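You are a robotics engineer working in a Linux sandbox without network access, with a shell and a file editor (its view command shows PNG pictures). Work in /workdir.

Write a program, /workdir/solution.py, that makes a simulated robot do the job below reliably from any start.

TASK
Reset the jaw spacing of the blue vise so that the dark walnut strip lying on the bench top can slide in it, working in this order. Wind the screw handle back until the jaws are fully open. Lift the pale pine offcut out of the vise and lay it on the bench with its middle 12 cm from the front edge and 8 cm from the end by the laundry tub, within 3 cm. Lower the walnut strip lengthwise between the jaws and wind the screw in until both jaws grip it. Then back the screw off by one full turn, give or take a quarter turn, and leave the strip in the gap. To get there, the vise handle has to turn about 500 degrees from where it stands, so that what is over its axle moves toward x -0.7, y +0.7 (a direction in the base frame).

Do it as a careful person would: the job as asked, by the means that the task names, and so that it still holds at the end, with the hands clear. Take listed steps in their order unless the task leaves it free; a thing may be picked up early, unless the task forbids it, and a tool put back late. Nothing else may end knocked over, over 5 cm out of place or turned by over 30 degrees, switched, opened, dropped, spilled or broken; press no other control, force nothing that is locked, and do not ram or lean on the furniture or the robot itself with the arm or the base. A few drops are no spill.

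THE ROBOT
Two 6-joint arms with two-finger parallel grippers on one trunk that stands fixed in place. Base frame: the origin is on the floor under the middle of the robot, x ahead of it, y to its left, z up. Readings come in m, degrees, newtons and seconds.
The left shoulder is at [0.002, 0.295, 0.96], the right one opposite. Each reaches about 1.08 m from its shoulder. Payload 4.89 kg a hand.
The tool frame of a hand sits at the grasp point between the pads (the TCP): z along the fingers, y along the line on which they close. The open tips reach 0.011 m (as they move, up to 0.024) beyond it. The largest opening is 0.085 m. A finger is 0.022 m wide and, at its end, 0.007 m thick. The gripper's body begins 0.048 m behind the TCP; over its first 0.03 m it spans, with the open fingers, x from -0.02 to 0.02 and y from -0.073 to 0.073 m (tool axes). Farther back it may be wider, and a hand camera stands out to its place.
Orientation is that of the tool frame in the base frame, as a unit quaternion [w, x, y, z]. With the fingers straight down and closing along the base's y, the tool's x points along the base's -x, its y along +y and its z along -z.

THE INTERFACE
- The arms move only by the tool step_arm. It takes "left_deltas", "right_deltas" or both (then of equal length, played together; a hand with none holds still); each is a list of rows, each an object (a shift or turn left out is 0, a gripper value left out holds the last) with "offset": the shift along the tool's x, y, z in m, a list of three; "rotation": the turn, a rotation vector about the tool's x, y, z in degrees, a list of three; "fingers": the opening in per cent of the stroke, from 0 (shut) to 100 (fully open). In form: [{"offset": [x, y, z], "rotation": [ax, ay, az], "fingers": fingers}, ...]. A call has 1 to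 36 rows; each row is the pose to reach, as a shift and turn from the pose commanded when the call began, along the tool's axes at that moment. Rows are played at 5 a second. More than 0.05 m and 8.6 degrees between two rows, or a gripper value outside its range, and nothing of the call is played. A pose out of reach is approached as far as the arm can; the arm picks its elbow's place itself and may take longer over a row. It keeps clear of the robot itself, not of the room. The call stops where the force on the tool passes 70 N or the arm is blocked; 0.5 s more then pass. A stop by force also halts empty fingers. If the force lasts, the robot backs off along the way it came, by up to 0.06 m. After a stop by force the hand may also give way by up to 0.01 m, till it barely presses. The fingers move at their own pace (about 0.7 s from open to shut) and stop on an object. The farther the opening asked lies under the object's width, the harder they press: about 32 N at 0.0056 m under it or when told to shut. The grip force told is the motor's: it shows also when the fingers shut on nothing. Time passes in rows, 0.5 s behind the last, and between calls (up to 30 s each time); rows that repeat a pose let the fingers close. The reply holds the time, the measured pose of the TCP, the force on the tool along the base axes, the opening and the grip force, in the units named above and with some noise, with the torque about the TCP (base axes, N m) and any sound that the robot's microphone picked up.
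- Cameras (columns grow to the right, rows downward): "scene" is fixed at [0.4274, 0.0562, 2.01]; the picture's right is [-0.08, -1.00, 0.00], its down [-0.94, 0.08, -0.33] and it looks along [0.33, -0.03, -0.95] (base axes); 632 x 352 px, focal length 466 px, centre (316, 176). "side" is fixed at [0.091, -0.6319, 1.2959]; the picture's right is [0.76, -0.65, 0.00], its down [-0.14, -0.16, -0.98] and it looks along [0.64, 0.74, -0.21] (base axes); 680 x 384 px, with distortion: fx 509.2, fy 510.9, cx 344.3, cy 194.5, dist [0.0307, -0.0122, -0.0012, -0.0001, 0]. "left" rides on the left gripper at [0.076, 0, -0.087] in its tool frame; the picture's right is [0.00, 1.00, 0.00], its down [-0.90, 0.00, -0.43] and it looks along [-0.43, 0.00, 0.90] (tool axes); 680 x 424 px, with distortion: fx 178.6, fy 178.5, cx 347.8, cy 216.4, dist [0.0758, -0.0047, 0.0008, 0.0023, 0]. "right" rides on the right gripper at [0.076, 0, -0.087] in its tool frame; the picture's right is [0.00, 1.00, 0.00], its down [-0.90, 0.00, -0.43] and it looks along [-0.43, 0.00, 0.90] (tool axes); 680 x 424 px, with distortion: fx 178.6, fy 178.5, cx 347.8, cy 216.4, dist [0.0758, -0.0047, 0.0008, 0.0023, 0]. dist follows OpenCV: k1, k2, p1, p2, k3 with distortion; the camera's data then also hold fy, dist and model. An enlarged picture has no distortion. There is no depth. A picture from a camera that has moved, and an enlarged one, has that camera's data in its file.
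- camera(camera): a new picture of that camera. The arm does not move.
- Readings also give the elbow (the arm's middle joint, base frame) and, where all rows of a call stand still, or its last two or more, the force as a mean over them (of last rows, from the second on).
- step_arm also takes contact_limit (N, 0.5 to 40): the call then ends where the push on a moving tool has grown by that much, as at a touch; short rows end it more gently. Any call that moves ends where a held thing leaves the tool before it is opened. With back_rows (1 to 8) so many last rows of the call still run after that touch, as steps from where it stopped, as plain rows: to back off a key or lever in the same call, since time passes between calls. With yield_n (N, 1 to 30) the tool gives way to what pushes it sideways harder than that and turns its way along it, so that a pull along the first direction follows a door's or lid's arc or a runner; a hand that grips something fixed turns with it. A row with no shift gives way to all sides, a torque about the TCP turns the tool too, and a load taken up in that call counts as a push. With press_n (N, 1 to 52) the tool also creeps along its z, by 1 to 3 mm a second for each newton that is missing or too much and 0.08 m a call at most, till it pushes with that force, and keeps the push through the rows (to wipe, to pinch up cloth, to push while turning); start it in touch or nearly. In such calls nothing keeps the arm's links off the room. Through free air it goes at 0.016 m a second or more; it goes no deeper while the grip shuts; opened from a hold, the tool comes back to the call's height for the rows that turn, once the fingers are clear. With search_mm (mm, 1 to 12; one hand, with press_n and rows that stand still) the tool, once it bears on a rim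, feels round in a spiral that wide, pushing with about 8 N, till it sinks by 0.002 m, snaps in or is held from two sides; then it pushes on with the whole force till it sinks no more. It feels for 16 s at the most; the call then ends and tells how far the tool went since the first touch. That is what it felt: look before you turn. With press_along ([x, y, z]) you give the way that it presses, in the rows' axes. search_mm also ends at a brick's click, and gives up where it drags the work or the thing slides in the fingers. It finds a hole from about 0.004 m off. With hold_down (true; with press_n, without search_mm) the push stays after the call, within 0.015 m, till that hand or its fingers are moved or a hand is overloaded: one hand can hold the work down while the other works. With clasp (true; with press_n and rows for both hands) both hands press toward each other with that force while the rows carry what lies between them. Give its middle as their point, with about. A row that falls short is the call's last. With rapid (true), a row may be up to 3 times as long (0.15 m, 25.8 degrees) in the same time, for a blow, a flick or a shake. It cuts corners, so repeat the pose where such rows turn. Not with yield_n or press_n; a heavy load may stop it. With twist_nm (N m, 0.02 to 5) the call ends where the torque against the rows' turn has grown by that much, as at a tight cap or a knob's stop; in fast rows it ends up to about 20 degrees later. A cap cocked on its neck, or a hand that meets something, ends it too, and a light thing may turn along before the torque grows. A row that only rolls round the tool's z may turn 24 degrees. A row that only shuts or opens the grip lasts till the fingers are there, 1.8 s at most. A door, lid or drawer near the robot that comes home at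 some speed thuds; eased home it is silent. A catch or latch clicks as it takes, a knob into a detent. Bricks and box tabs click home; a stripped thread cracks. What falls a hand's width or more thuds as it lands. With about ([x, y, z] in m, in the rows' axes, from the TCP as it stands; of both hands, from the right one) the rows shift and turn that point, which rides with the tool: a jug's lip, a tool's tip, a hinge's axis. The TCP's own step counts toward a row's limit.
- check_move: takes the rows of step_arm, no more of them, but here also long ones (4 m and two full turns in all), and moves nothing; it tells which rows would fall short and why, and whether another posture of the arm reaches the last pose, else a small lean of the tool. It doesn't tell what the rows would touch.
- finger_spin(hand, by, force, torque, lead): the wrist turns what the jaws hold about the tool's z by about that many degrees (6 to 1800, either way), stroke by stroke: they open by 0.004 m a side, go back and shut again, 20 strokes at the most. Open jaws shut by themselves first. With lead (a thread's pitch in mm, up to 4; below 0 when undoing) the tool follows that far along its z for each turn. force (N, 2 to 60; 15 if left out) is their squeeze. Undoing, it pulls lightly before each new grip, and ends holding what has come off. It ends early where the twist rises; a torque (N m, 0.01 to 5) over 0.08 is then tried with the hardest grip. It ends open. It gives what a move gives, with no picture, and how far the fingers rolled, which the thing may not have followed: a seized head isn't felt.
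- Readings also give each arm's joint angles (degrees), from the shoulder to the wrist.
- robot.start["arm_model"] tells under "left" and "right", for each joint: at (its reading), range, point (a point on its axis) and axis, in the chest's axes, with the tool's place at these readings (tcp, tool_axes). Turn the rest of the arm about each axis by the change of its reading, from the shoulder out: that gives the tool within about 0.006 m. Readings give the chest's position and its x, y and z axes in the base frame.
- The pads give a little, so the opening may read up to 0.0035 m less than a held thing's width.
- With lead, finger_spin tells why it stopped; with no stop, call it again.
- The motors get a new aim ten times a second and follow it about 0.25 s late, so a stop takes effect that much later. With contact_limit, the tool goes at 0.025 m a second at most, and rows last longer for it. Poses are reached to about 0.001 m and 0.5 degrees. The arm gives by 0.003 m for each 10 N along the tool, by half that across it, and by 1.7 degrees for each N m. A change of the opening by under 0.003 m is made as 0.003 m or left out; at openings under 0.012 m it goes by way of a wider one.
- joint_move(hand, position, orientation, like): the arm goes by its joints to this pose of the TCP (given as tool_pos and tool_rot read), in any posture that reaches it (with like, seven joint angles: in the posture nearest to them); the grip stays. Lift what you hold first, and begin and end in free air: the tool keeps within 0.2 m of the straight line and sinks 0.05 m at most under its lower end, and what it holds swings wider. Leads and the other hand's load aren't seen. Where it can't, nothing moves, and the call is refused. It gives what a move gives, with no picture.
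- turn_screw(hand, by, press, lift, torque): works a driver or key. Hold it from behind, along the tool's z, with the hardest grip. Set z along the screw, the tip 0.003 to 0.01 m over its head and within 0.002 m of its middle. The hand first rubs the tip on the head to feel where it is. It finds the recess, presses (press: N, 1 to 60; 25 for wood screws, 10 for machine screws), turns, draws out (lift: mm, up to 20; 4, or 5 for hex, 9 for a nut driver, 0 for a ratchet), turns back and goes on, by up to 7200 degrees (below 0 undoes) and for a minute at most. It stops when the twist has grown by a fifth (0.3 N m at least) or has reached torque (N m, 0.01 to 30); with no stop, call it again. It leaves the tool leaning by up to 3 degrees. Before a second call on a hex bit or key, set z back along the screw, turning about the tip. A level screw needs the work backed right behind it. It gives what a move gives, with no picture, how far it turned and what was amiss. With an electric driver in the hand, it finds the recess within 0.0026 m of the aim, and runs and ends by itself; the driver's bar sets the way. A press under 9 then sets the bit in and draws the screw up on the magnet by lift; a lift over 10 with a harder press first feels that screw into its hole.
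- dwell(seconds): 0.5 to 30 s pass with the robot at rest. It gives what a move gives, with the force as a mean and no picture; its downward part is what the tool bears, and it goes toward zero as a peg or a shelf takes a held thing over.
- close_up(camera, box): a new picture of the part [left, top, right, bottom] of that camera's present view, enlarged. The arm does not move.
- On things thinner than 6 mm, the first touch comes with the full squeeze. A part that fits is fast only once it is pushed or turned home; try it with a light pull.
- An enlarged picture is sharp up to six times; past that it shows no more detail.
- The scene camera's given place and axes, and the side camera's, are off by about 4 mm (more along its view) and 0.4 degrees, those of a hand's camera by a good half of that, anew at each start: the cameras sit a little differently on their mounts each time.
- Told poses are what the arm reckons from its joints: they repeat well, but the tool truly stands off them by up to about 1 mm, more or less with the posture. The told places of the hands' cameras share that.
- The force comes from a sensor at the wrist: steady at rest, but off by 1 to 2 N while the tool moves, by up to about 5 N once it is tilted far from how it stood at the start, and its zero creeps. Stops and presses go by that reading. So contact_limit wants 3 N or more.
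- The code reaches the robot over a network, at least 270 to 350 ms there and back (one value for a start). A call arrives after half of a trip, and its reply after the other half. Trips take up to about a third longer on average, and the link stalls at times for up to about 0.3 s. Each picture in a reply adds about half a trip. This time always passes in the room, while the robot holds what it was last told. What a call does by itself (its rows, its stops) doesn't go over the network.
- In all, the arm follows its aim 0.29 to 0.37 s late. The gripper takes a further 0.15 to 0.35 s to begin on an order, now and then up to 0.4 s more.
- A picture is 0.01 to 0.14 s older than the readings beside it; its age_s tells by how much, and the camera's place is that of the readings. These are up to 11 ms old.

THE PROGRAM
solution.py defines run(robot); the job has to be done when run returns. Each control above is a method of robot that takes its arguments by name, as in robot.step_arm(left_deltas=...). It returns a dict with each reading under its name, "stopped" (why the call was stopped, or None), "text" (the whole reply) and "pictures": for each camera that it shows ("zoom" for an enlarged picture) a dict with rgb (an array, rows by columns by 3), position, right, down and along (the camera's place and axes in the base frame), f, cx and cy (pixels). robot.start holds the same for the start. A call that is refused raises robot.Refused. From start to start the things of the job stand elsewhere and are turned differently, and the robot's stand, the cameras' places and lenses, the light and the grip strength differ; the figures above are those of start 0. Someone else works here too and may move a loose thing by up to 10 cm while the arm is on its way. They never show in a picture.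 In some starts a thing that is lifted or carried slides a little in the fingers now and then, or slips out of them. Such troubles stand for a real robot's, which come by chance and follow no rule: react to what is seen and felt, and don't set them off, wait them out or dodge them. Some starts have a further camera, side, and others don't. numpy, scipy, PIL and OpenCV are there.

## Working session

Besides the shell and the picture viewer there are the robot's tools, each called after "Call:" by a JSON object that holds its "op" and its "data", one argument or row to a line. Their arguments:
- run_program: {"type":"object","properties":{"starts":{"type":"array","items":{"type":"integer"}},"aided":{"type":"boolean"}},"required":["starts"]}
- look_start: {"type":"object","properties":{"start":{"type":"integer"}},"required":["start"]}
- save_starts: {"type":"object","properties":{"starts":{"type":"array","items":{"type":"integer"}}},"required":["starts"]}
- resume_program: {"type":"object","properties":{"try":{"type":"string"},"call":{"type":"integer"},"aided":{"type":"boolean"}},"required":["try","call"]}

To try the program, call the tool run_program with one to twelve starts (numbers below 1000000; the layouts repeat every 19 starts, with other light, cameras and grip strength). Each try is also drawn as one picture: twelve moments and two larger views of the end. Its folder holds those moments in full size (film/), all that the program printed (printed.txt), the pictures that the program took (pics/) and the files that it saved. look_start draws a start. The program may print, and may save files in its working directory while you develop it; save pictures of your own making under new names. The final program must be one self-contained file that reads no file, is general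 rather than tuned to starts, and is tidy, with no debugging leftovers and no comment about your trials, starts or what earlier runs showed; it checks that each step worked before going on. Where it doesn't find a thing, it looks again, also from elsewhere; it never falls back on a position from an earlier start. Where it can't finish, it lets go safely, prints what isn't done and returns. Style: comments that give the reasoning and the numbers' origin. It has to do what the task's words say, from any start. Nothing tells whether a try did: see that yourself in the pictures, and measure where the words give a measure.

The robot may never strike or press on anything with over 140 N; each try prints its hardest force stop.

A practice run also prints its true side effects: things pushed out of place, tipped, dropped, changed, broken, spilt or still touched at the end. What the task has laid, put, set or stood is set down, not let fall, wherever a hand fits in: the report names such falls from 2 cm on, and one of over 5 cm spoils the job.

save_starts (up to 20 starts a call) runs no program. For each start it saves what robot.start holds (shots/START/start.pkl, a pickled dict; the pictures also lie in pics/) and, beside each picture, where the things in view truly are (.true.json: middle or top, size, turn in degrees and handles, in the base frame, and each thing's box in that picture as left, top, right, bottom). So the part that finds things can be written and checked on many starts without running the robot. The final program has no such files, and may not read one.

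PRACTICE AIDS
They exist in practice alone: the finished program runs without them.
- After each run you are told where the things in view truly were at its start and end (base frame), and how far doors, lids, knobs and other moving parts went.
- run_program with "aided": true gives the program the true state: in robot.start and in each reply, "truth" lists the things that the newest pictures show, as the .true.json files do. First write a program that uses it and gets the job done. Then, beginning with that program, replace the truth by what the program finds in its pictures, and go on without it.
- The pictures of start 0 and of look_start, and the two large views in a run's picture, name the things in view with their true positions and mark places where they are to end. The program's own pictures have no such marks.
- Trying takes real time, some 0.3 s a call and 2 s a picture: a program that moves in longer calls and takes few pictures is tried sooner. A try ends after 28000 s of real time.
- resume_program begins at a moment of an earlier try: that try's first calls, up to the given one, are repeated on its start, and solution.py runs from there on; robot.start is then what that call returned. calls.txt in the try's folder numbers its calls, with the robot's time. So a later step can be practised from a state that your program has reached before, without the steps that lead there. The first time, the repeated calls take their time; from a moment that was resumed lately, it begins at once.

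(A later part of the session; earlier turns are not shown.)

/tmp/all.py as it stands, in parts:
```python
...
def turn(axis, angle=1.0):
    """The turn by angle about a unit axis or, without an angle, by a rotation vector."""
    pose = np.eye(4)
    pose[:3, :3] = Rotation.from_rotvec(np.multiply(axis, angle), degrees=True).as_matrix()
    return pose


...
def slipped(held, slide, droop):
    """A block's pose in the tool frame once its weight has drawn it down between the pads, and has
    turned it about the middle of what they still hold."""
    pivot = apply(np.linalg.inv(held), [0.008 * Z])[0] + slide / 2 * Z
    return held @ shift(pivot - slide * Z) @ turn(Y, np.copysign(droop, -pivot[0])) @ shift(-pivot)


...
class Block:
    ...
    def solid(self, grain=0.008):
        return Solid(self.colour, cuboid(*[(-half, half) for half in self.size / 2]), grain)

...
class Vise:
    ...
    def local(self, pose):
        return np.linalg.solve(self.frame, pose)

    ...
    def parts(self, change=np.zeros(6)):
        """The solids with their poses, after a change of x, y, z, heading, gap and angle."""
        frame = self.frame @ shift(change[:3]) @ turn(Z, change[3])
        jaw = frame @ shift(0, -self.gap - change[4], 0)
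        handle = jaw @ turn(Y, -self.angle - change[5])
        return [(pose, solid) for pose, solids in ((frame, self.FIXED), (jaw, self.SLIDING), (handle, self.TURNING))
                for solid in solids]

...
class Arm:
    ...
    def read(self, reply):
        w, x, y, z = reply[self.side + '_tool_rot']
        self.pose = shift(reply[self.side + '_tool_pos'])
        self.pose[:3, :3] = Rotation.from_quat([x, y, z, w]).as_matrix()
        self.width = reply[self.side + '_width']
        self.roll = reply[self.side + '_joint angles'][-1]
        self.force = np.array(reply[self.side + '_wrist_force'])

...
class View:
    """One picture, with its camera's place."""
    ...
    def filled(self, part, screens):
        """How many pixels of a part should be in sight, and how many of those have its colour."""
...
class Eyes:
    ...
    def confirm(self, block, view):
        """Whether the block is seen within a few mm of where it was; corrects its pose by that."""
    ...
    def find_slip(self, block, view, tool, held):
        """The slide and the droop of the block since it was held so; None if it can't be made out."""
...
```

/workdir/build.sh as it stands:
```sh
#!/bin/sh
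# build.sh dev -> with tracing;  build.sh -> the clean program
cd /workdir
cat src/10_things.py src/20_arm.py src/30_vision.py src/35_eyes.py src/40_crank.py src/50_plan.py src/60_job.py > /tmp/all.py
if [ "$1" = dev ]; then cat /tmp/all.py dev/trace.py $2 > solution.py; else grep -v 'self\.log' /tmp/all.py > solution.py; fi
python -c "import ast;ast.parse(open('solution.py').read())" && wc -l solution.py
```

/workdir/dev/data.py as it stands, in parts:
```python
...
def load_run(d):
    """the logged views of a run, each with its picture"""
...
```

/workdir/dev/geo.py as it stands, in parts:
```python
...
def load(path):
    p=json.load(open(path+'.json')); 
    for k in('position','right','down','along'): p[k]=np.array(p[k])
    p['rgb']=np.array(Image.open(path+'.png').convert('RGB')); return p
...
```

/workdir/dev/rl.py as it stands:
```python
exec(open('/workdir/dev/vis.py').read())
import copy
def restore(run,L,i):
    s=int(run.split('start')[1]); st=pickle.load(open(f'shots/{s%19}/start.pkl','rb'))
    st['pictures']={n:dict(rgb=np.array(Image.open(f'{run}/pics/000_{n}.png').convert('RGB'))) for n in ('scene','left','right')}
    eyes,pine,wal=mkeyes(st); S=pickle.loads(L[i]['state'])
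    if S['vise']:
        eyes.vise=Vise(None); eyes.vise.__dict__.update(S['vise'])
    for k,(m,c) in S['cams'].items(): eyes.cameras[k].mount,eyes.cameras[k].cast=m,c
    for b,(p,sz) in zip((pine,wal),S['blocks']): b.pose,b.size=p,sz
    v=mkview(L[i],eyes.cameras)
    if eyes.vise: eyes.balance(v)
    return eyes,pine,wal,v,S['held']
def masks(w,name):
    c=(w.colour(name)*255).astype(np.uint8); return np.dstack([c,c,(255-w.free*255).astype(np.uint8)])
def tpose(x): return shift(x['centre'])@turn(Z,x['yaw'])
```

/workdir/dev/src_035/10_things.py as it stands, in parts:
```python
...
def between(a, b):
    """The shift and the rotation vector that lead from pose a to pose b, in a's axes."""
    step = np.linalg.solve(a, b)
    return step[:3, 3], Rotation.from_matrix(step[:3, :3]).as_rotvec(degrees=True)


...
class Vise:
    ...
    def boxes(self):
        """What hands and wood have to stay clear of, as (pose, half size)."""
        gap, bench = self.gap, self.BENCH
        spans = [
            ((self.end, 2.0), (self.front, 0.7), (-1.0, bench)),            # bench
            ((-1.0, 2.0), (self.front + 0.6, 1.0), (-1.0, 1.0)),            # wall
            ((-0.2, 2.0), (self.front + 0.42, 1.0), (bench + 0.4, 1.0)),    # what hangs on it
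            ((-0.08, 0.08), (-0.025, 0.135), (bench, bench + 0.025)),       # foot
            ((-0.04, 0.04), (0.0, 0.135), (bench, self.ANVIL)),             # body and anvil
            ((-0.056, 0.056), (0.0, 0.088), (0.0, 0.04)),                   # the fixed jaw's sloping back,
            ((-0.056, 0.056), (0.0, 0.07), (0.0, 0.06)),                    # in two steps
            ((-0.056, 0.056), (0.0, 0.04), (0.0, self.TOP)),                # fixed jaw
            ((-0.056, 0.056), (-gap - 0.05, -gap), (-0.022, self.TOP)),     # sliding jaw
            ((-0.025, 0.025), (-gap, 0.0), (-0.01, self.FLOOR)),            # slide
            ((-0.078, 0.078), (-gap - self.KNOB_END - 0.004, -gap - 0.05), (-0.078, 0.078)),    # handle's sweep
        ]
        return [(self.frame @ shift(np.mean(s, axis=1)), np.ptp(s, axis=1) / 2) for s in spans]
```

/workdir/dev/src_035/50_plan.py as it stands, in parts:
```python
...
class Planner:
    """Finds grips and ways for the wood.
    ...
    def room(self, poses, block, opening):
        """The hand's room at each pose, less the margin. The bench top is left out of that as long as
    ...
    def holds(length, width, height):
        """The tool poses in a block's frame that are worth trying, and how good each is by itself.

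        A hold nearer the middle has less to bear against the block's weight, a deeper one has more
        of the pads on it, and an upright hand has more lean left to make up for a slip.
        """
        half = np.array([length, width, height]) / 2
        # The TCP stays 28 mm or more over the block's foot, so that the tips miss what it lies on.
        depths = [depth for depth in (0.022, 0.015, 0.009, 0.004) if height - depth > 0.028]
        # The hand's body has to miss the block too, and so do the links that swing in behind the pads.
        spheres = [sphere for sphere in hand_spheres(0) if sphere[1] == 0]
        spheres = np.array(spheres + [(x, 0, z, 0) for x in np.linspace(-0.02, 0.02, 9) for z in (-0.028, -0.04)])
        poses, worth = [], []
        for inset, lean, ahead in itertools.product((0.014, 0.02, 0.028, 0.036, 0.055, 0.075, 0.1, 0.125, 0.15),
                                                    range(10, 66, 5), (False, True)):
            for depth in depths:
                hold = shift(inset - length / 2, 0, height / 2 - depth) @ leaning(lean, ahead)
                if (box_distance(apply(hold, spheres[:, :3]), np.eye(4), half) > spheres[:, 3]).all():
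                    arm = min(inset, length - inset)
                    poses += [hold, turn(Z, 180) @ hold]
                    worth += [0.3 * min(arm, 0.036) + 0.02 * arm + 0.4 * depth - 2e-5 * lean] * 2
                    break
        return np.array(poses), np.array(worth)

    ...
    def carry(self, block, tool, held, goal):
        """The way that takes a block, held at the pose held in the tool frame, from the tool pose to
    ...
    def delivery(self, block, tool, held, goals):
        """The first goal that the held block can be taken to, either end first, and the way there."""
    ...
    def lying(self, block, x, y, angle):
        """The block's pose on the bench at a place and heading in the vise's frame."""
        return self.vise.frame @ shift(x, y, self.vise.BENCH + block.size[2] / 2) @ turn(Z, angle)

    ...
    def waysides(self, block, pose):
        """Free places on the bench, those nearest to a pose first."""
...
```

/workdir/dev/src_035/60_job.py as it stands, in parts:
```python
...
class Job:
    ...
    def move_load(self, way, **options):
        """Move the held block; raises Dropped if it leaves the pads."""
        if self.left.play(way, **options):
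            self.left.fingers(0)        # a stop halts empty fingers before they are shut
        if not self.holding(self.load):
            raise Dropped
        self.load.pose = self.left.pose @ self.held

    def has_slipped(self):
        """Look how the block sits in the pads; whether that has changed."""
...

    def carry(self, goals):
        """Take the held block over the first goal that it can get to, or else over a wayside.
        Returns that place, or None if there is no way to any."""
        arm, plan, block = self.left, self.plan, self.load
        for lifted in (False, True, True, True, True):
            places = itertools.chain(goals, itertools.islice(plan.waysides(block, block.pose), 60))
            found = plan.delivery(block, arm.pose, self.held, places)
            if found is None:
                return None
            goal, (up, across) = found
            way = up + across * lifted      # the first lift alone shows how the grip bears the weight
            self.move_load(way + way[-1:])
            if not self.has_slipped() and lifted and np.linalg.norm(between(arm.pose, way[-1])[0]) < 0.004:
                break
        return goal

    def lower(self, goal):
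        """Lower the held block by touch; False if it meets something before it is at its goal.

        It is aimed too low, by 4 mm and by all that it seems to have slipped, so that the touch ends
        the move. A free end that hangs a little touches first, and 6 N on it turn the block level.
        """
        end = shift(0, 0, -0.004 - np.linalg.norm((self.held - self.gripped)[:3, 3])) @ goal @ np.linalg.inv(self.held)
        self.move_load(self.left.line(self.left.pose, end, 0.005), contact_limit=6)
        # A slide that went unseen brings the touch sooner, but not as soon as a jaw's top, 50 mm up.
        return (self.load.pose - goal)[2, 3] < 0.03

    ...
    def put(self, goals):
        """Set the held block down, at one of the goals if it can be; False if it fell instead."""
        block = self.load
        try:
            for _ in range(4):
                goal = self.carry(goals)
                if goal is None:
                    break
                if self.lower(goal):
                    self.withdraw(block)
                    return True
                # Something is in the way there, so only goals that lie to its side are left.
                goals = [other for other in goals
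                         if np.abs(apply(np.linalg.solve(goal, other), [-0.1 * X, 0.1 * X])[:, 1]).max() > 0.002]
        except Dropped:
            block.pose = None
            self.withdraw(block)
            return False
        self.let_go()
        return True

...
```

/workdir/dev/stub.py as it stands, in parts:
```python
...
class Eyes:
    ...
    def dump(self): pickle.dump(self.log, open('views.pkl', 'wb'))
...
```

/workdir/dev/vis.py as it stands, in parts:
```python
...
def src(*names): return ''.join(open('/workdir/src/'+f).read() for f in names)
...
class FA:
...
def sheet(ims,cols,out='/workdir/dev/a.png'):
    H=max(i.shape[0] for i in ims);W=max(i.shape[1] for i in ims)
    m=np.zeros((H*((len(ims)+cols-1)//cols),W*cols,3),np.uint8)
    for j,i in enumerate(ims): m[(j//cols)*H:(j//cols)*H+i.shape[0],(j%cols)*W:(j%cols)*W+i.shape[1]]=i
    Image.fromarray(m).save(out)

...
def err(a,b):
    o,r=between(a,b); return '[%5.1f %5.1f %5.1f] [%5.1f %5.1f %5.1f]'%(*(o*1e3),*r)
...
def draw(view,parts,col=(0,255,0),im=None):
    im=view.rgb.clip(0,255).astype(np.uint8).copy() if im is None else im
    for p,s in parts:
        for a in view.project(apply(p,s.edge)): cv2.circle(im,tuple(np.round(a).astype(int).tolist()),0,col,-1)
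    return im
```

```bash
cd /workdir && cat > dev/u16.py <<'EOF'
exec(open('/workdir/dev/rl.py').read()); exec(src('50_plan.py'))
run='runs/036_start300'; L=load_run(run)
eyes,pine,wal,v,held=restore(run,L,11)
def pic(run,n):
    d=json.load(open(f'{run}/pics/{n}.json')); d['rgb']=np.array(Image.open(f'{run}/pics/{n}.png').convert('RGB')); return d
p=pic('runs/035_start300','076_left')
w=View(p,eyes.cameras['left']); tool=w.told@np.linalg.inv(v.told)@L[11]['poses'][0]
print(err(tool,L[11]['poses'][0]))
w=View(p,eyes.cameras['left'],FA(tool,0.038))
slip=eyes.find_slip(pine,w,tool,held); print(slip,eyes.log)
h=slipped(held,*slip); pine.pose=tool@h; print(eyes.vise.local(pine.pose))
ims=[draw(w,[(pine.pose,pine.solid())]),masks(w,'pine')]
e2,p2,w2,v2,held2=restore(run,L,12); t2=L[12]['poses'][0]
ims+=[draw(v2,[(t2@held2,p2.solid())]),draw(v2,[(t2@slipped(held2,0.006,16),p2.solid())])]
sheet(ims,2)
arm=eyes.arms['left']; plan=Planner(arm,eyes.vise,[pine,wal],-0.002); vise=eyes.vise
pickle.dump((tool,held,slip),open('/tmp/u16.pkl','wb'))
for ang in (120,130,110,140,100):
    g=plan.lying(pine,vise.end+.08,vise.front+.12,ang)
    print(ang,[plan.carry(pine,tool,h,g@turn(Z,a)) is not None for a in (0,180)],[plan.room([g@turn(Z,a)@np.linalg.inv(h)],pine,0.062) for a in (0,180)])
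EOF
python dev/u16.py
```

```text
[  0.0  -0.8   0.7] [  0.1   1.1 -179.8]
[ 0.03 70.  ] [('slip', np.float64(0.0), np.float64(0.69), 49)]
[[ 0.1745 -0.0018 -0.9848 -0.0678]
 [-0.0071 -0.9999  0.0006 -0.0295]
 [-0.9845  0.0068 -0.1745  0.0634]
 [ 0.      0.      0.      1.    ]]
120 [False, False] [array([-1.]), array([-1.])]
130 [False, False] [array([-1.]), array([0.1072])]
110 [False, False] [array([-1.]), array([-1.])]
140 [False, False] [array([-1.]), array([-1.])]
100 [False, False] [array([-1.]), array([-1.])]
```

View /workdir/dev/a.png

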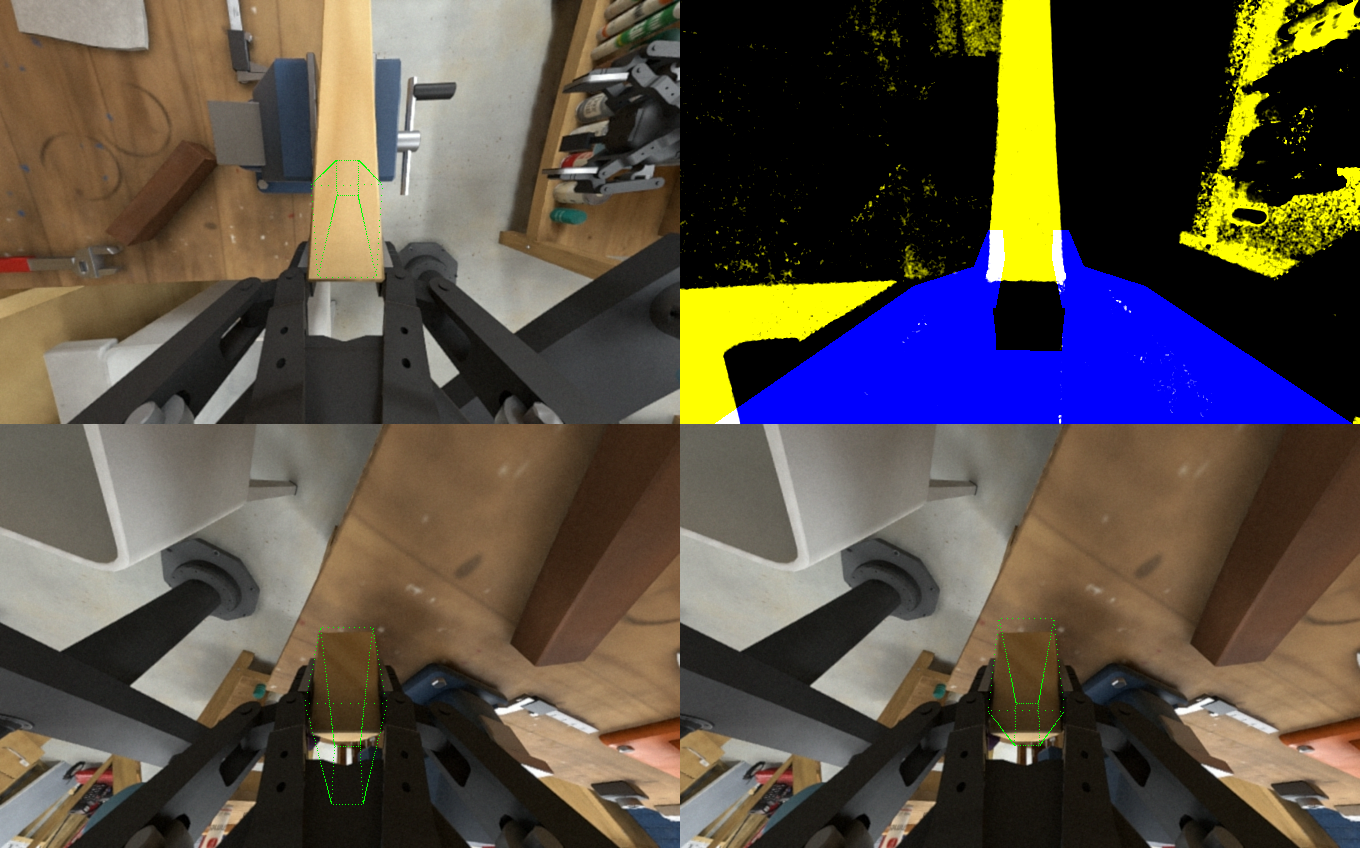

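```bash
cd /workdir && sed -i 's/^slip=eyes.find_slip/held=turn(Z,180)@held\nslip=eyes.find_slip/' dev/u16.py && python dev/u16.py
```

```text
[  0.0  -0.8   0.7] [  0.1   1.1 -179.8]
[ 0. 33.] [('slip', np.float64(0.01), np.float64(0.72), 51)]
[[ 0.8379  0.0018  0.546  -0.0318]
 [-0.0053  0.9999  0.0047 -0.0292]
 [-0.5458 -0.0068  0.8378  0.1124]
 [ 0.      0.      0.      1.    ]]
120 [False, False] [array([-1.]), array([0.0959])]
130 [False, False] [array([-1.]), array([0.1099])]
110 [False, False] [array([-0.0202]), array([0.0779])]
140 [False, False] [array([-1.]), array([0.1232])]
100 [False, False] [array([0.0142]), array([-1.])]
```

View /workdir/dev/a.png

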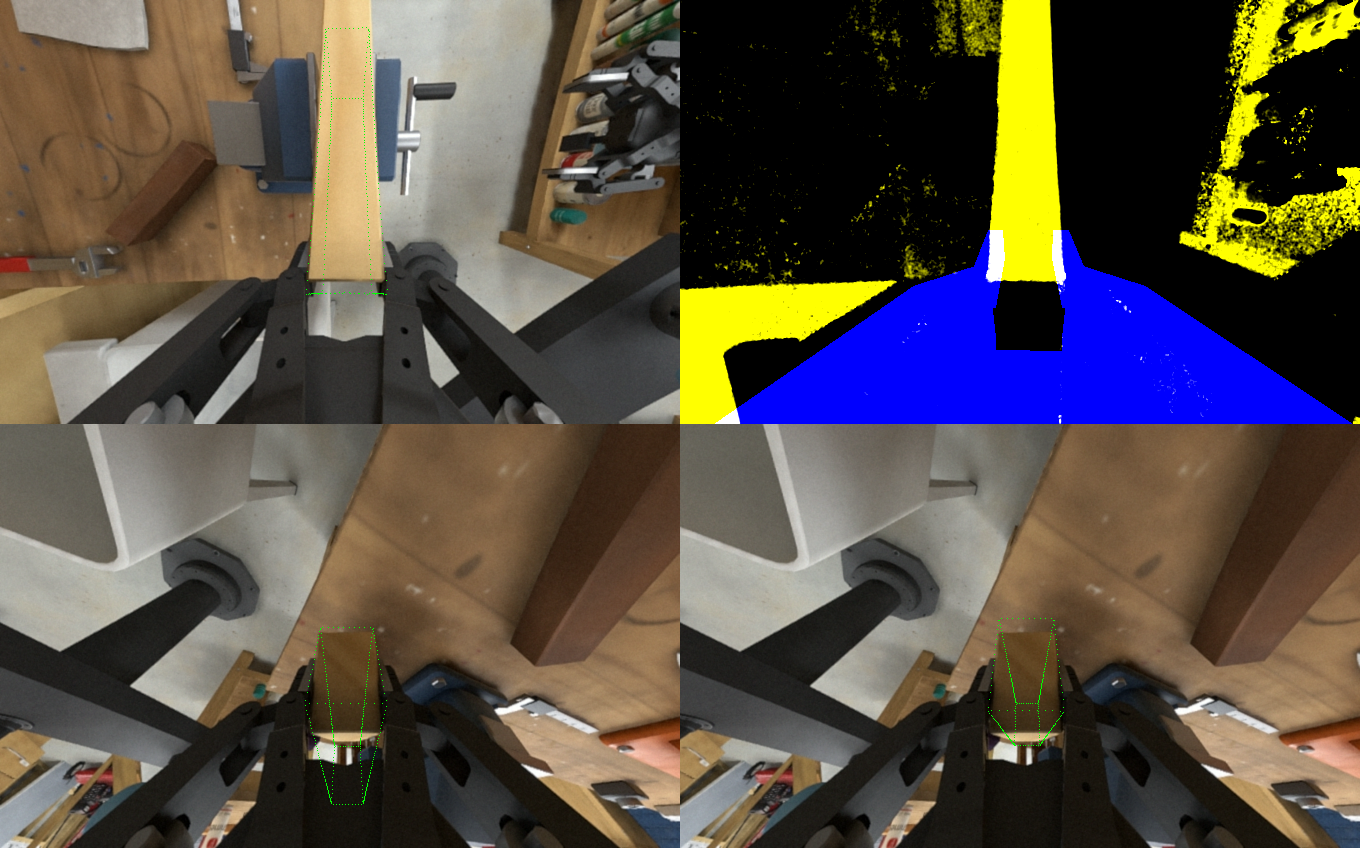

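```bash
cd /workdir && cat > dev/u17.py <<'EOF'
exec(open('/workdir/dev/rl.py').read())
run='runs/036_start300'; L=load_run(run); ims=[]
for i in (17,23):
    eyes,pine,wal,v,held=restore(run,L,i)
    ims+=[draw(v,[(wal.pose,wal.solid())]),masks(v,'walnut')]
    print(v.filled((wal.pose,wal.solid()),eyes.vise.parts()),eyes.confirm(wal,v),eyes.log)
sheet(ims,2)
EOF
python dev/u17.py
```

```text
(np.float64(3208.3618699553085), np.float64(1603.0639540052277)) False [('confirm', np.float64(0.49))]
(np.float64(3659.6618038903057), np.float64(3398.4136423073237)) True [('confirm', np.float64(0.84))]
```

View /workdir/dev/a.png

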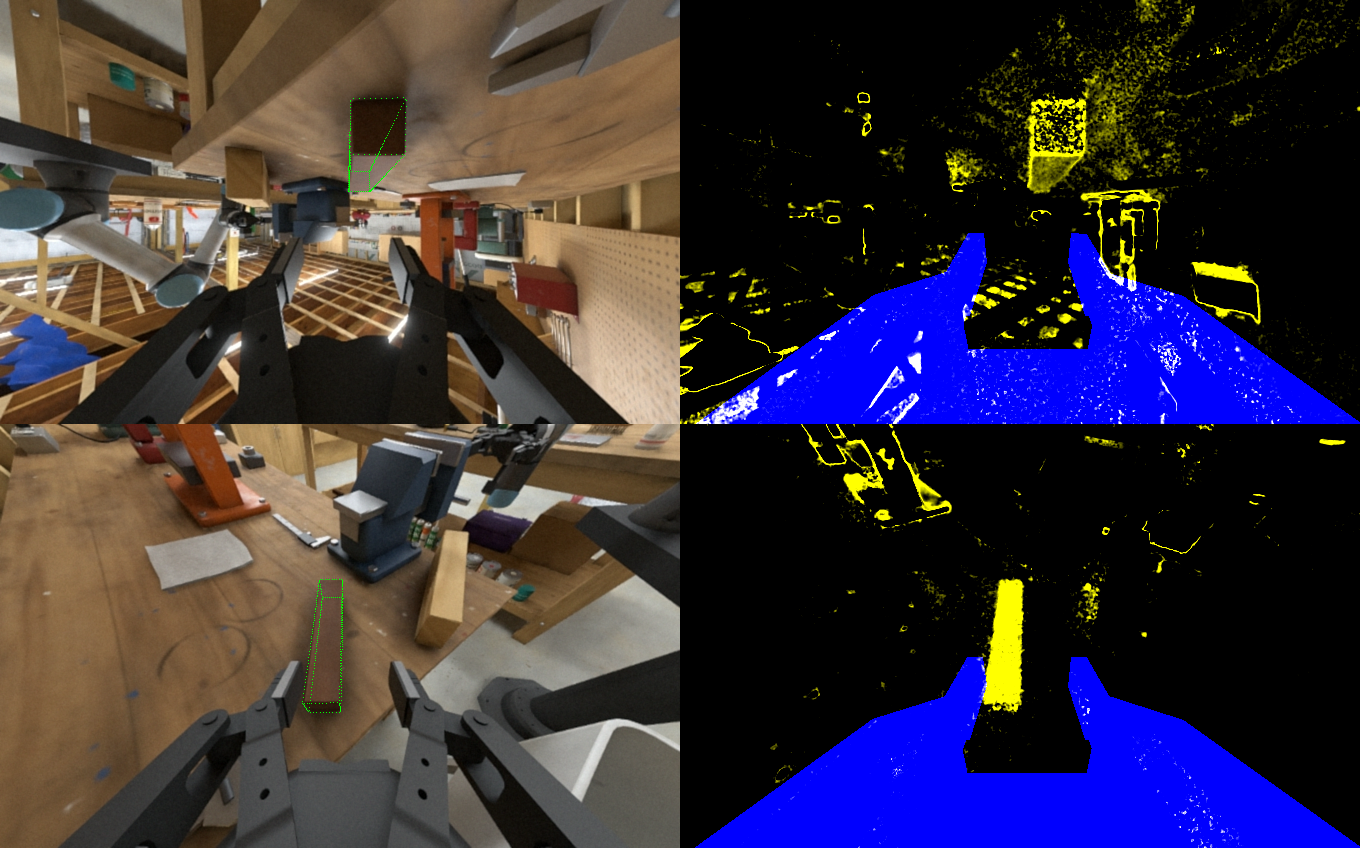

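```bash
cd /workdir && python dev/plantest2.py 8 $(seq 0 18) > /tmp/plan_before.txt; python - <<'EOF'
p='src/10_things.py'; s=open(p).read()
s=s.replace("""            ((self.end, 2.0), (self.front, 0.7), (-1.0, bench)),            # bench
""","""            ((-1.0, 2.0), (self.front, 0.7), (-1.0, bench)),                # bench, and the tub at its end
""")
open(p,'w').write(s)
p='src/50_plan.py'; s=open(p).read()
s=s.replace("""        of the pads on it, and an upright hand has more lean left to make up for a slip.
""","""        of the pads on it, and an upright hand has more lean left to make up for a slip. A camera on
        the side of the free end sees the block's whole length, and so any droop.
""")
s=s.replace("""                    arm = min(inset, length - inset)
                    poses += [hold, turn(Z, 180) @ hold]
                    worth += [0.3 * min(arm, 0.036) + 0.02 * arm + 0.4 * depth - 2e-5 * lean] * 2
""","""                    arm, sighted = min(inset, length - inset), ahead == (inset < length / 2)
                    poses += [hold, turn(Z, 180) @ hold]
                    worth += [0.3 * min(arm, 0.036) + 0.02 * arm + 0.4 * depth - 2e-5 * lean + 0.003 * sighted] * 2
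""")
open(p,'w').write(s)
p='src/60_job.py'; s=open(p).read()
old=s[s.index("    def carry(self, goals):"):s.index("    def lower(self, goal):")]
new='''    def carry(self, goals):
        """Take the held block over the first goal that it can get to, or else over a wayside, and
        return that place. If it has drooped so far that there is no way on, that is the place which
        it was last over: lowered as it came, it is turned level again by what it lands on."""
        arm, plan, block = self.left, self.plan, self.load
        place, held = block.pose, self.held
        for lifted in (False, True, True, True, True):
            places = itertools.chain(goals, itertools.islice(plan.waysides(block, block.pose), 60))
            found = plan.delivery(block, arm.pose, self.held, places)
            if found is None:
                self.held = held
                break
            goal, (up, across) = found
            if lifted:
                place, held = goal, self.held
            way = up + across * lifted      # the first lift alone shows how the grip bears the weight
            self.move_load(way + way[-1:])
            if not self.has_slipped() and lifted and np.linalg.norm(between(arm.pose, way[-1])[0]) < 0.004:
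                break
        return place

'''
s=s.replace(old,new)
s=s.replace("""                goal = self.carry(goals)
                if goal is None:
                    break
""","""                goal = self.carry(goals)
""")
open(p,'w').write(s)
EOF
python dev/plantest2.py 8 $(seq 0 18) > /tmp/plan_after.txt
for f in before after; do echo $f; awk -F'|' '{split($2,a," "); print a[1],a[2]}' /tmp/plan_$f.txt | sort | uniq -c; done; diff <(cut -d'|' -f1,2 /tmp/plan_before.txt | sed 's/ [0-9.]*s$//') <(cut -d'|' -f1,2 /tmp/plan_after.txt| sed 's/ [0-9.]*s$//') | grep '^[<>]' | sort -k2,3 -n | head -80
```

```text
before
      1 NONE 10.5s
      1 NONE 11.2s
      2 NONE 11.5s
      1 NONE 11.6s
      1 NONE 11.8s
      1 NONE 9.0s
      1 drag m0.000
     29 drag m0.003
      2 relay m0.000
      8 relay m0.003
      5 transfer m0.000
    100 transfer m0.003
after
      1 NONE 10.3s
      1 NONE 11.1s
      1 NONE 11.4s
      1 NONE 11.5s
      1 NONE 11.6s
      1 NONE 12.2s
      1 NONE 9.4s
      1 drag m0.000
     29 drag m0.003
      2 relay m0.000
      8 relay m0.003
      7 transfer m0.000
     98 transfer m0.003
<  2 1  x -0.096 y 0.269 h 0 R 0.995 | transfer m0.003 dir -45 lean 20 roll -43 spare 0.052 x 0.086 to [ 0.    -0.024]
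<  2 5  x -0.125 y 0.202 h 0 R 0.937 | relay m0.003 dir -45 lean 25 roll 143 spare 0.058 x 0.000 to [-0.125  0.202]
>  2 1  x -0.096 y 0.269 h 0 R 0.995 | transfer m0.003 dir -45 lean 20 roll 137 spare 0.052 x 0.086 to [ 0.    -0.024]
>  2 5  x -0.125 y 0.202 h 0 R 0.937 | relay m0.003 dir -45 lean 25 roll -37 spare 0.058 x 0.000 to [-0.125  0.202]
<  3 0  x -0.094 y 0.311 h 19 R 1.019 | transfer m0.003 dir -26 lean 20 roll -23 spare 0.036 x -0.072 to [-0.012 -0.024]
>  3 0  x -0.094 y 0.311 h 19 R 1.019 | transfer m0.003 dir -26 lean 20 roll 157 spare 0.036 x -0.072 to [-0.012 -0.024]
<  6 2  x -0.145 y 0.289 h 31 R 0.964 | transfer m0.003 dir -14 lean 20 roll -11 spare 0.095 x 0.072 to [-0.012 -0.024]
>  6 2  x -0.145 y 0.289 h 31 R 0.964 | transfer m0.003 dir -14 lean 20 roll 169 spare 0.095 x 0.072 to [-0.012 -0.024]
<  7 2  x -0.139 y 0.280 h 2 R 0.964 | transfer m0.003 dir -43 lean 20 roll -43 spare 0.071 x -0.072 to [-0.012 -0.024]
>  7 2  x -0.139 y 0.280 h 2 R 0.964 | transfer m0.003 dir -43 lean 20 roll 137 spare 0.071 x -0.072 to [-0.012 -0.024]
<  8 3  x -0.068 y 0.283 h 176 R 1.026 | transfer m0.003 dir -49 lean 30 roll -47 spare 0.040 x -0.080 to [-0.008 -0.024]
<  8 5  x -0.078 y 0.323 h 176 R 1.039 | transfer m0.003 dir -49 lean 35 roll -48 spare 0.037 x -0.080 to [-0.008 -0.024]
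<  8 6  x -0.096 y 0.356 h 176 R 1.041 | transfer m0.003 dir -49 lean 65 roll -37 spare 0.063 x -0.072 to [-0.012 -0.024]
>  8 3  x -0.068 y 0.283 h 176 R 1.026 | transfer m0.003 dir -49 lean 30 roll 133 spare 0.040 x -0.080 to [-0.008 -0.024]
>  8 5  x -0.078 y 0.323 h 176 R 1.039 | transfer m0.003 dir -49 lean 35 roll 132 spare 0.037 x -0.080 to [-0.008 -0.024]
>  8 6  x -0.096 y 0.356 h 176 R 1.041 | transfer m0.000 dir -49 lean 55 roll 136 spare 0.060 x -0.072 to [-0.012 -0.024]
< 10 4  x -0.039 y 0.245 h 63 R 1.034 | relay m0.000 dir 18 lean 40 roll 27 spare 0.010 x -0.025 to [-0.039  0.245]
> 10 4  x -0.039 y 0.245 h 63 R 1.034 | relay m0.000 dir 18 lean 40 roll -153 spare 0.010 x -0.025 to [-0.039  0.245]
< 11 0  x -0.088 y 0.332 h 2 R 1.035 | transfer m0.003 dir -43 lean 30 roll -43 spare 0.038 x 0.080 to [-0.008 -0.024]
< 11 4  x -0.073 y 0.270 h 2 R 1.015 | transfer m0.003 dir -43 lean 20 roll -40 spare 0.036 x 0.086 to [ 0.    -0.024]
< 11 5  x -0.067 y 0.259 h 2 R 1.016 | transfer m0.003 dir -43 lean 20 roll -39 spare 0.037 x 0.086 to [ 0.    -0.024]
< 11 6  x -0.015 y 0.304 h 2 R 1.082 | transfer m0.003 dir -43 lean 40 roll -36 spare 0.031 x 0.086 to [-0.004 -0.024]
< 11 7  x -0.040 y 0.369 h 2 R 1.095 | transfer m0.003 dir -43 lean 50 roll -37 spare 0.029 x 0.086 to [-0.004 -0.024]
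> 11 0  x -0.088 y 0.332 h 2 R 1.035 | transfer m0.003 dir -43 lean 30 roll 137 spare 0.038 x 0.080 to [-0.008 -0.024]
> 11 4  x -0.073 y 0.270 h 2 R 1.015 | transfer m0.003 dir -43 lean 20 roll 140 spare 0.036 x 0.086 to [ 0.    -0.024]
> 11 5  x -0.067 y 0.259 h 2 R 1.016 | transfer m0.003 dir -43 lean 20 roll 141 spare 0.037 x 0.086 to [ 0.    -0.024]
> 11 6  x -0.015 y 0.304 h 2 R 1.082 | transfer m0.003 dir -43 lean 40 roll 144 spare 0.031 x 0.086 to [-0.004 -0.024]
> 11 7  x -0.040 y 0.369 h 2 R 1.095 | transfer m0.003 dir -43 lean 50 roll 143 spare 0.029 x 0.086 to [-0.004 -0.024]
< 13 0  x -0.056 y 0.265 h 160 R 1.028 | transfer m0.003 dir -65 lean 45 roll -63 spare 0.034 x -0.086 to [-0.004 -0.024]
< 13 4  x -0.059 y 0.215 h 160 R 1.001 | transfer m0.003 dir -65 lean 30 roll -62 spare 0.034 x -0.080 to [-0.008 -0.024]
> 13 0  x -0.056 y 0.265 h 160 R 1.028 | transfer m0.003 dir -65 lean 45 roll 117 spare 0.034 x -0.086 to [-0.004 -0.024]
> 13 4  x -0.059 y 0.215 h 160 R 1.001 | transfer m0.003 dir -65 lean 30 roll 118 spare 0.034 x -0.080 to [-0.008 -0.024]
< 14 1  x -0.027 y 0.238 h 8 R 1.085 | transfer m0.003 dir -37 lean 35 roll -26 spare 0.030 x -0.086 to [-0.004 -0.024]
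< 14 3  x -0.084 y 0.180 h 8 R 1.009 | relay m0.003 dir -37 lean 40 roll 158 spare 0.041 x 0.000 to [-0.084  0.24 ]
< 14 5  x -0.158 y 0.214 h 8 R 0.957 | relay m0.003 dir -37 lean 30 roll 153 spare 0.038 x 0.025 to [-0.158  0.214]
< 14 6  x -0.055 y 0.218 h 8 R 1.051 | transfer m0.003 dir -37 lean 30 roll -27 spare 0.044 x -0.080 to [-0.008 -0.024]
> 14 1  x -0.027 y 0.238 h 8 R 1.085 | transfer m0.003 dir -37 lean 35 roll 154 spare 0.030 x -0.086 to [-0.004 -0.024]
> 14 3  x -0.084 y 0.180 h 8 R 1.009 | relay m0.003 dir -37 lean 45 roll 160 spare 0.029 x 0.025 to [-0.144  0.21 ]
> 14 5  x -0.158 y 0.214 h 8 R 0.957 | relay m0.003 dir -37 lean 30 roll -27 spare 0.038 x 0.025 to [-0.158  0.214]
> 14 6  x -0.055 y 0.218 h 8 R 1.051 | transfer m0.003 dir -37 lean 30 roll 153 spare 0.049 x -0.086 to [-0.004 -0.024]
< 16 1  x -0.074 y 0.175 h 0 R 0.971 | transfer m0.000 dir -45 lean 20 roll -37 spare 0.065 x 0.064 to [-0.012 -0.024]
< 16 5  x -0.136 y 0.218 h 0 R 0.935 | transfer m0.003 dir -45 lean 65 roll 151 spare 0.207 x 0.086 to [-0.008 -0.024]
< 16 6  x -0.016 y 0.258 h 0 R 1.060 | transfer m0.003 dir -45 lean 35 roll -38 spare 0.035 x 0.080 to [-0.008 -0.024]
> 16 1  x -0.074 y 0.175 h 0 R 0.971 | transfer m0.000 dir -45 lean 20 roll 143 spare 0.065 x 0.064 to [-0.012 -0.024]
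> 16 5  x -0.136 y 0.218 h 0 R 0.935 | transfer m0.000 dir -45 lean 60 roll 147 spare 0.207 x 0.086 to [-0.004 -0.024]
> 16 6  x -0.016 y 0.258 h 0 R 1.060 | transfer m0.003 dir -45 lean 35 roll 142 spare 0.035 x 0.080 to [-0.008 -0.024]
< 18 0  x -0.065 y 0.227 h 176 R 1.002 | transfer m0.003 dir -49 lean 20 roll -44 spare 0.032 x 0.072 to [-0.012 -0.024]
< 18 2  x -0.110 y 0.257 h 176 R 0.977 | transfer m0.003 dir -49 lean 20 roll -47 spare 0.051 x 0.072 to [-0.012 -0.024]
< 18 7  x -0.019 y 0.250 h 176 R 1.053 | transfer m0.003 dir -49 lean 35 roll -42 spare 0.034 x 0.080 to [-0.008 -0.024]
> 18 0  x -0.065 y 0.227 h 176 R 1.002 | transfer m0.003 dir -49 lean 20 roll 136 spare 0.032 x 0.072 to [-0.012 -0.024]
> 18 2  x -0.110 y 0.257 h 176 R 0.977 | transfer m0.003 dir -49 lean 20 roll 133 spare 0.051 x 0.072 to [-0.012 -0.024]
> 18 7  x -0.019 y 0.250 h 176 R 1.053 | transfer m0.003 dir -49 lean 35 roll 138 spare 0.034 x 0.080 to [-0.008 -0.024]
```

```bash
cd /workdir && grep NONE /tmp/plan_after.txt; grep -E "^ ?[0-9]+ 0 " /tmp/plan_after.txt; grep -l "moved" runs/*/printed.txt | head; ls runs | wc -l
```

```text
 4 1  x 0.018 y 0.342 h 112 R 1.130 | NONE 12.2s
 4 2  x -0.007 y 0.342 h 112 R 1.109 | NONE 11.6s
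 4 3  x 0.002 y 0.284 h 112 R 1.088 | NONE 9.4s
 4 4  x 0.026 y 0.309 h 112 R 1.121 | NONE 11.1s
 4 5  x 0.022 y 0.323 h 112 R 1.124 | NONE 11.5s
 4 6  x 0.002 y 0.354 h 112 R 1.123 | NONE 11.4s
 4 7  x 0.029 y 0.364 h 112 R 1.151 | NONE 10.3s
 0 0  x -0.089 y 0.313 h 104 R 1.024 | drag m0.003 dir -27 lean 30 roll 162 spare 0.018 x 0.080 steps 9 0.5s
 1 0  x -0.082 y 0.306 h 55 R 1.026 | transfer m0.003 dir 10 lean 20 roll 18 spare 0.031 x -0.086 to [ 0.    -0.024] 0.0s
 2 0  x -0.047 y 0.226 h 0 R 1.017 | transfer m0.003 dir -45 lean 20 roll 141 spare 0.035 x 0.086 to [ 0.    -0.024] 0.1s
 3 0  x -0.094 y 0.311 h 19 R 1.019 | transfer m0.003 dir -26 lean 20 roll 157 spare 0.036 x -0.072 to [-0.012 -0.024] 0.1s
 4 0  x -0.051 y 0.310 h 112 R 1.055 | drag m0.003 dir -28 lean 40 roll 164 spare 0.010 x 0.079 steps 14 1.1s
 5 0  x -0.117 y 0.306 h 96 R 0.996 | drag m0.003 dir -26 lean 30 roll 162 spare 0.056 x 0.081 steps 7 0.4s
 6 0  x -0.076 y 0.286 h 31 R 1.021 | transfer m0.003 dir -14 lean 20 roll -8 spare 0.038 x 0.072 to [-0.012 -0.024] 0.1s
 7 0  x -0.056 y 0.238 h 2 R 1.015 | transfer m0.003 dir -43 lean 20 roll 142 spare 0.039 x -0.086 to [ 0.    -0.024] 0.1s
 8 0  x -0.134 y 0.310 h 176 R 0.985 | transfer m0.003 dir -49 lean 20 roll 129 spare 0.038 x -0.072 to [-0.012 -0.024] 0.1s
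 9 0  x -0.058 y 0.288 h 158 R 1.037 | transfer m0.003 dir -67 lean 65 roll 120 spare 0.030 x -0.080 to [-0.012 -0.024] 0.0s
10 0  x -0.075 y 0.330 h 63 R 1.045 | transfer m0.003 dir 18 lean 25 roll 25 spare 0.013 x -0.080 to [-0.008 -0.024] 0.0s
11 0  x -0.088 y 0.332 h 2 R 1.035 | transfer m0.003 dir -43 lean 30 roll 137 spare 0.038 x 0.080 to [-0.008 -0.024] 0.1s
12 0  x -0.130 y 0.302 h 45 R 0.983 | transfer m0.003 dir 0 lean 20 roll 5 spare 0.071 x -0.072 to [-0.012 -0.024] 0.1s
13 0  x -0.056 y 0.265 h 160 R 1.028 | transfer m0.003 dir -65 lean 45 roll 117 spare 0.034 x -0.086 to [-0.004 -0.024] 0.1s
14 0  x -0.092 y 0.257 h 8 R 1.036 | transfer m0.003 dir -37 lean 30 roll 150 spare 0.056 x -0.080 to [-0.008 -0.024] 0.1s
15 0  x -0.078 y 0.277 h 136 R 1.015 | drag m0.003 dir -20 lean 30 roll 162 spare 0.023 x 0.081 steps 7 0.4s
16 0  x -0.073 y 0.226 h 0 R 0.995 | transfer m0.003 dir -45 lean 20 roll 140 spare 0.045 x 0.072 to [-0.012 -0.024] 0.1s
17 0  x -0.102 y 0.291 h 36 R 1.001 | transfer m0.003 dir -9 lean 20 roll -4 spare 0.057 x 0.072 to [-0.012 -0.024] 0.1s
18 0  x -0.065 y 0.227 h 176 R 1.002 | transfer m0.003 dir -49 lean 20 roll 136 spare 0.032 x 0.072 to [-0.012 -0.024] 0.1s
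runs/019_start14/printed.txt
75
```

```bash
cd /workdir && ./build.sh dev
```

```text
1796 solution.py
```

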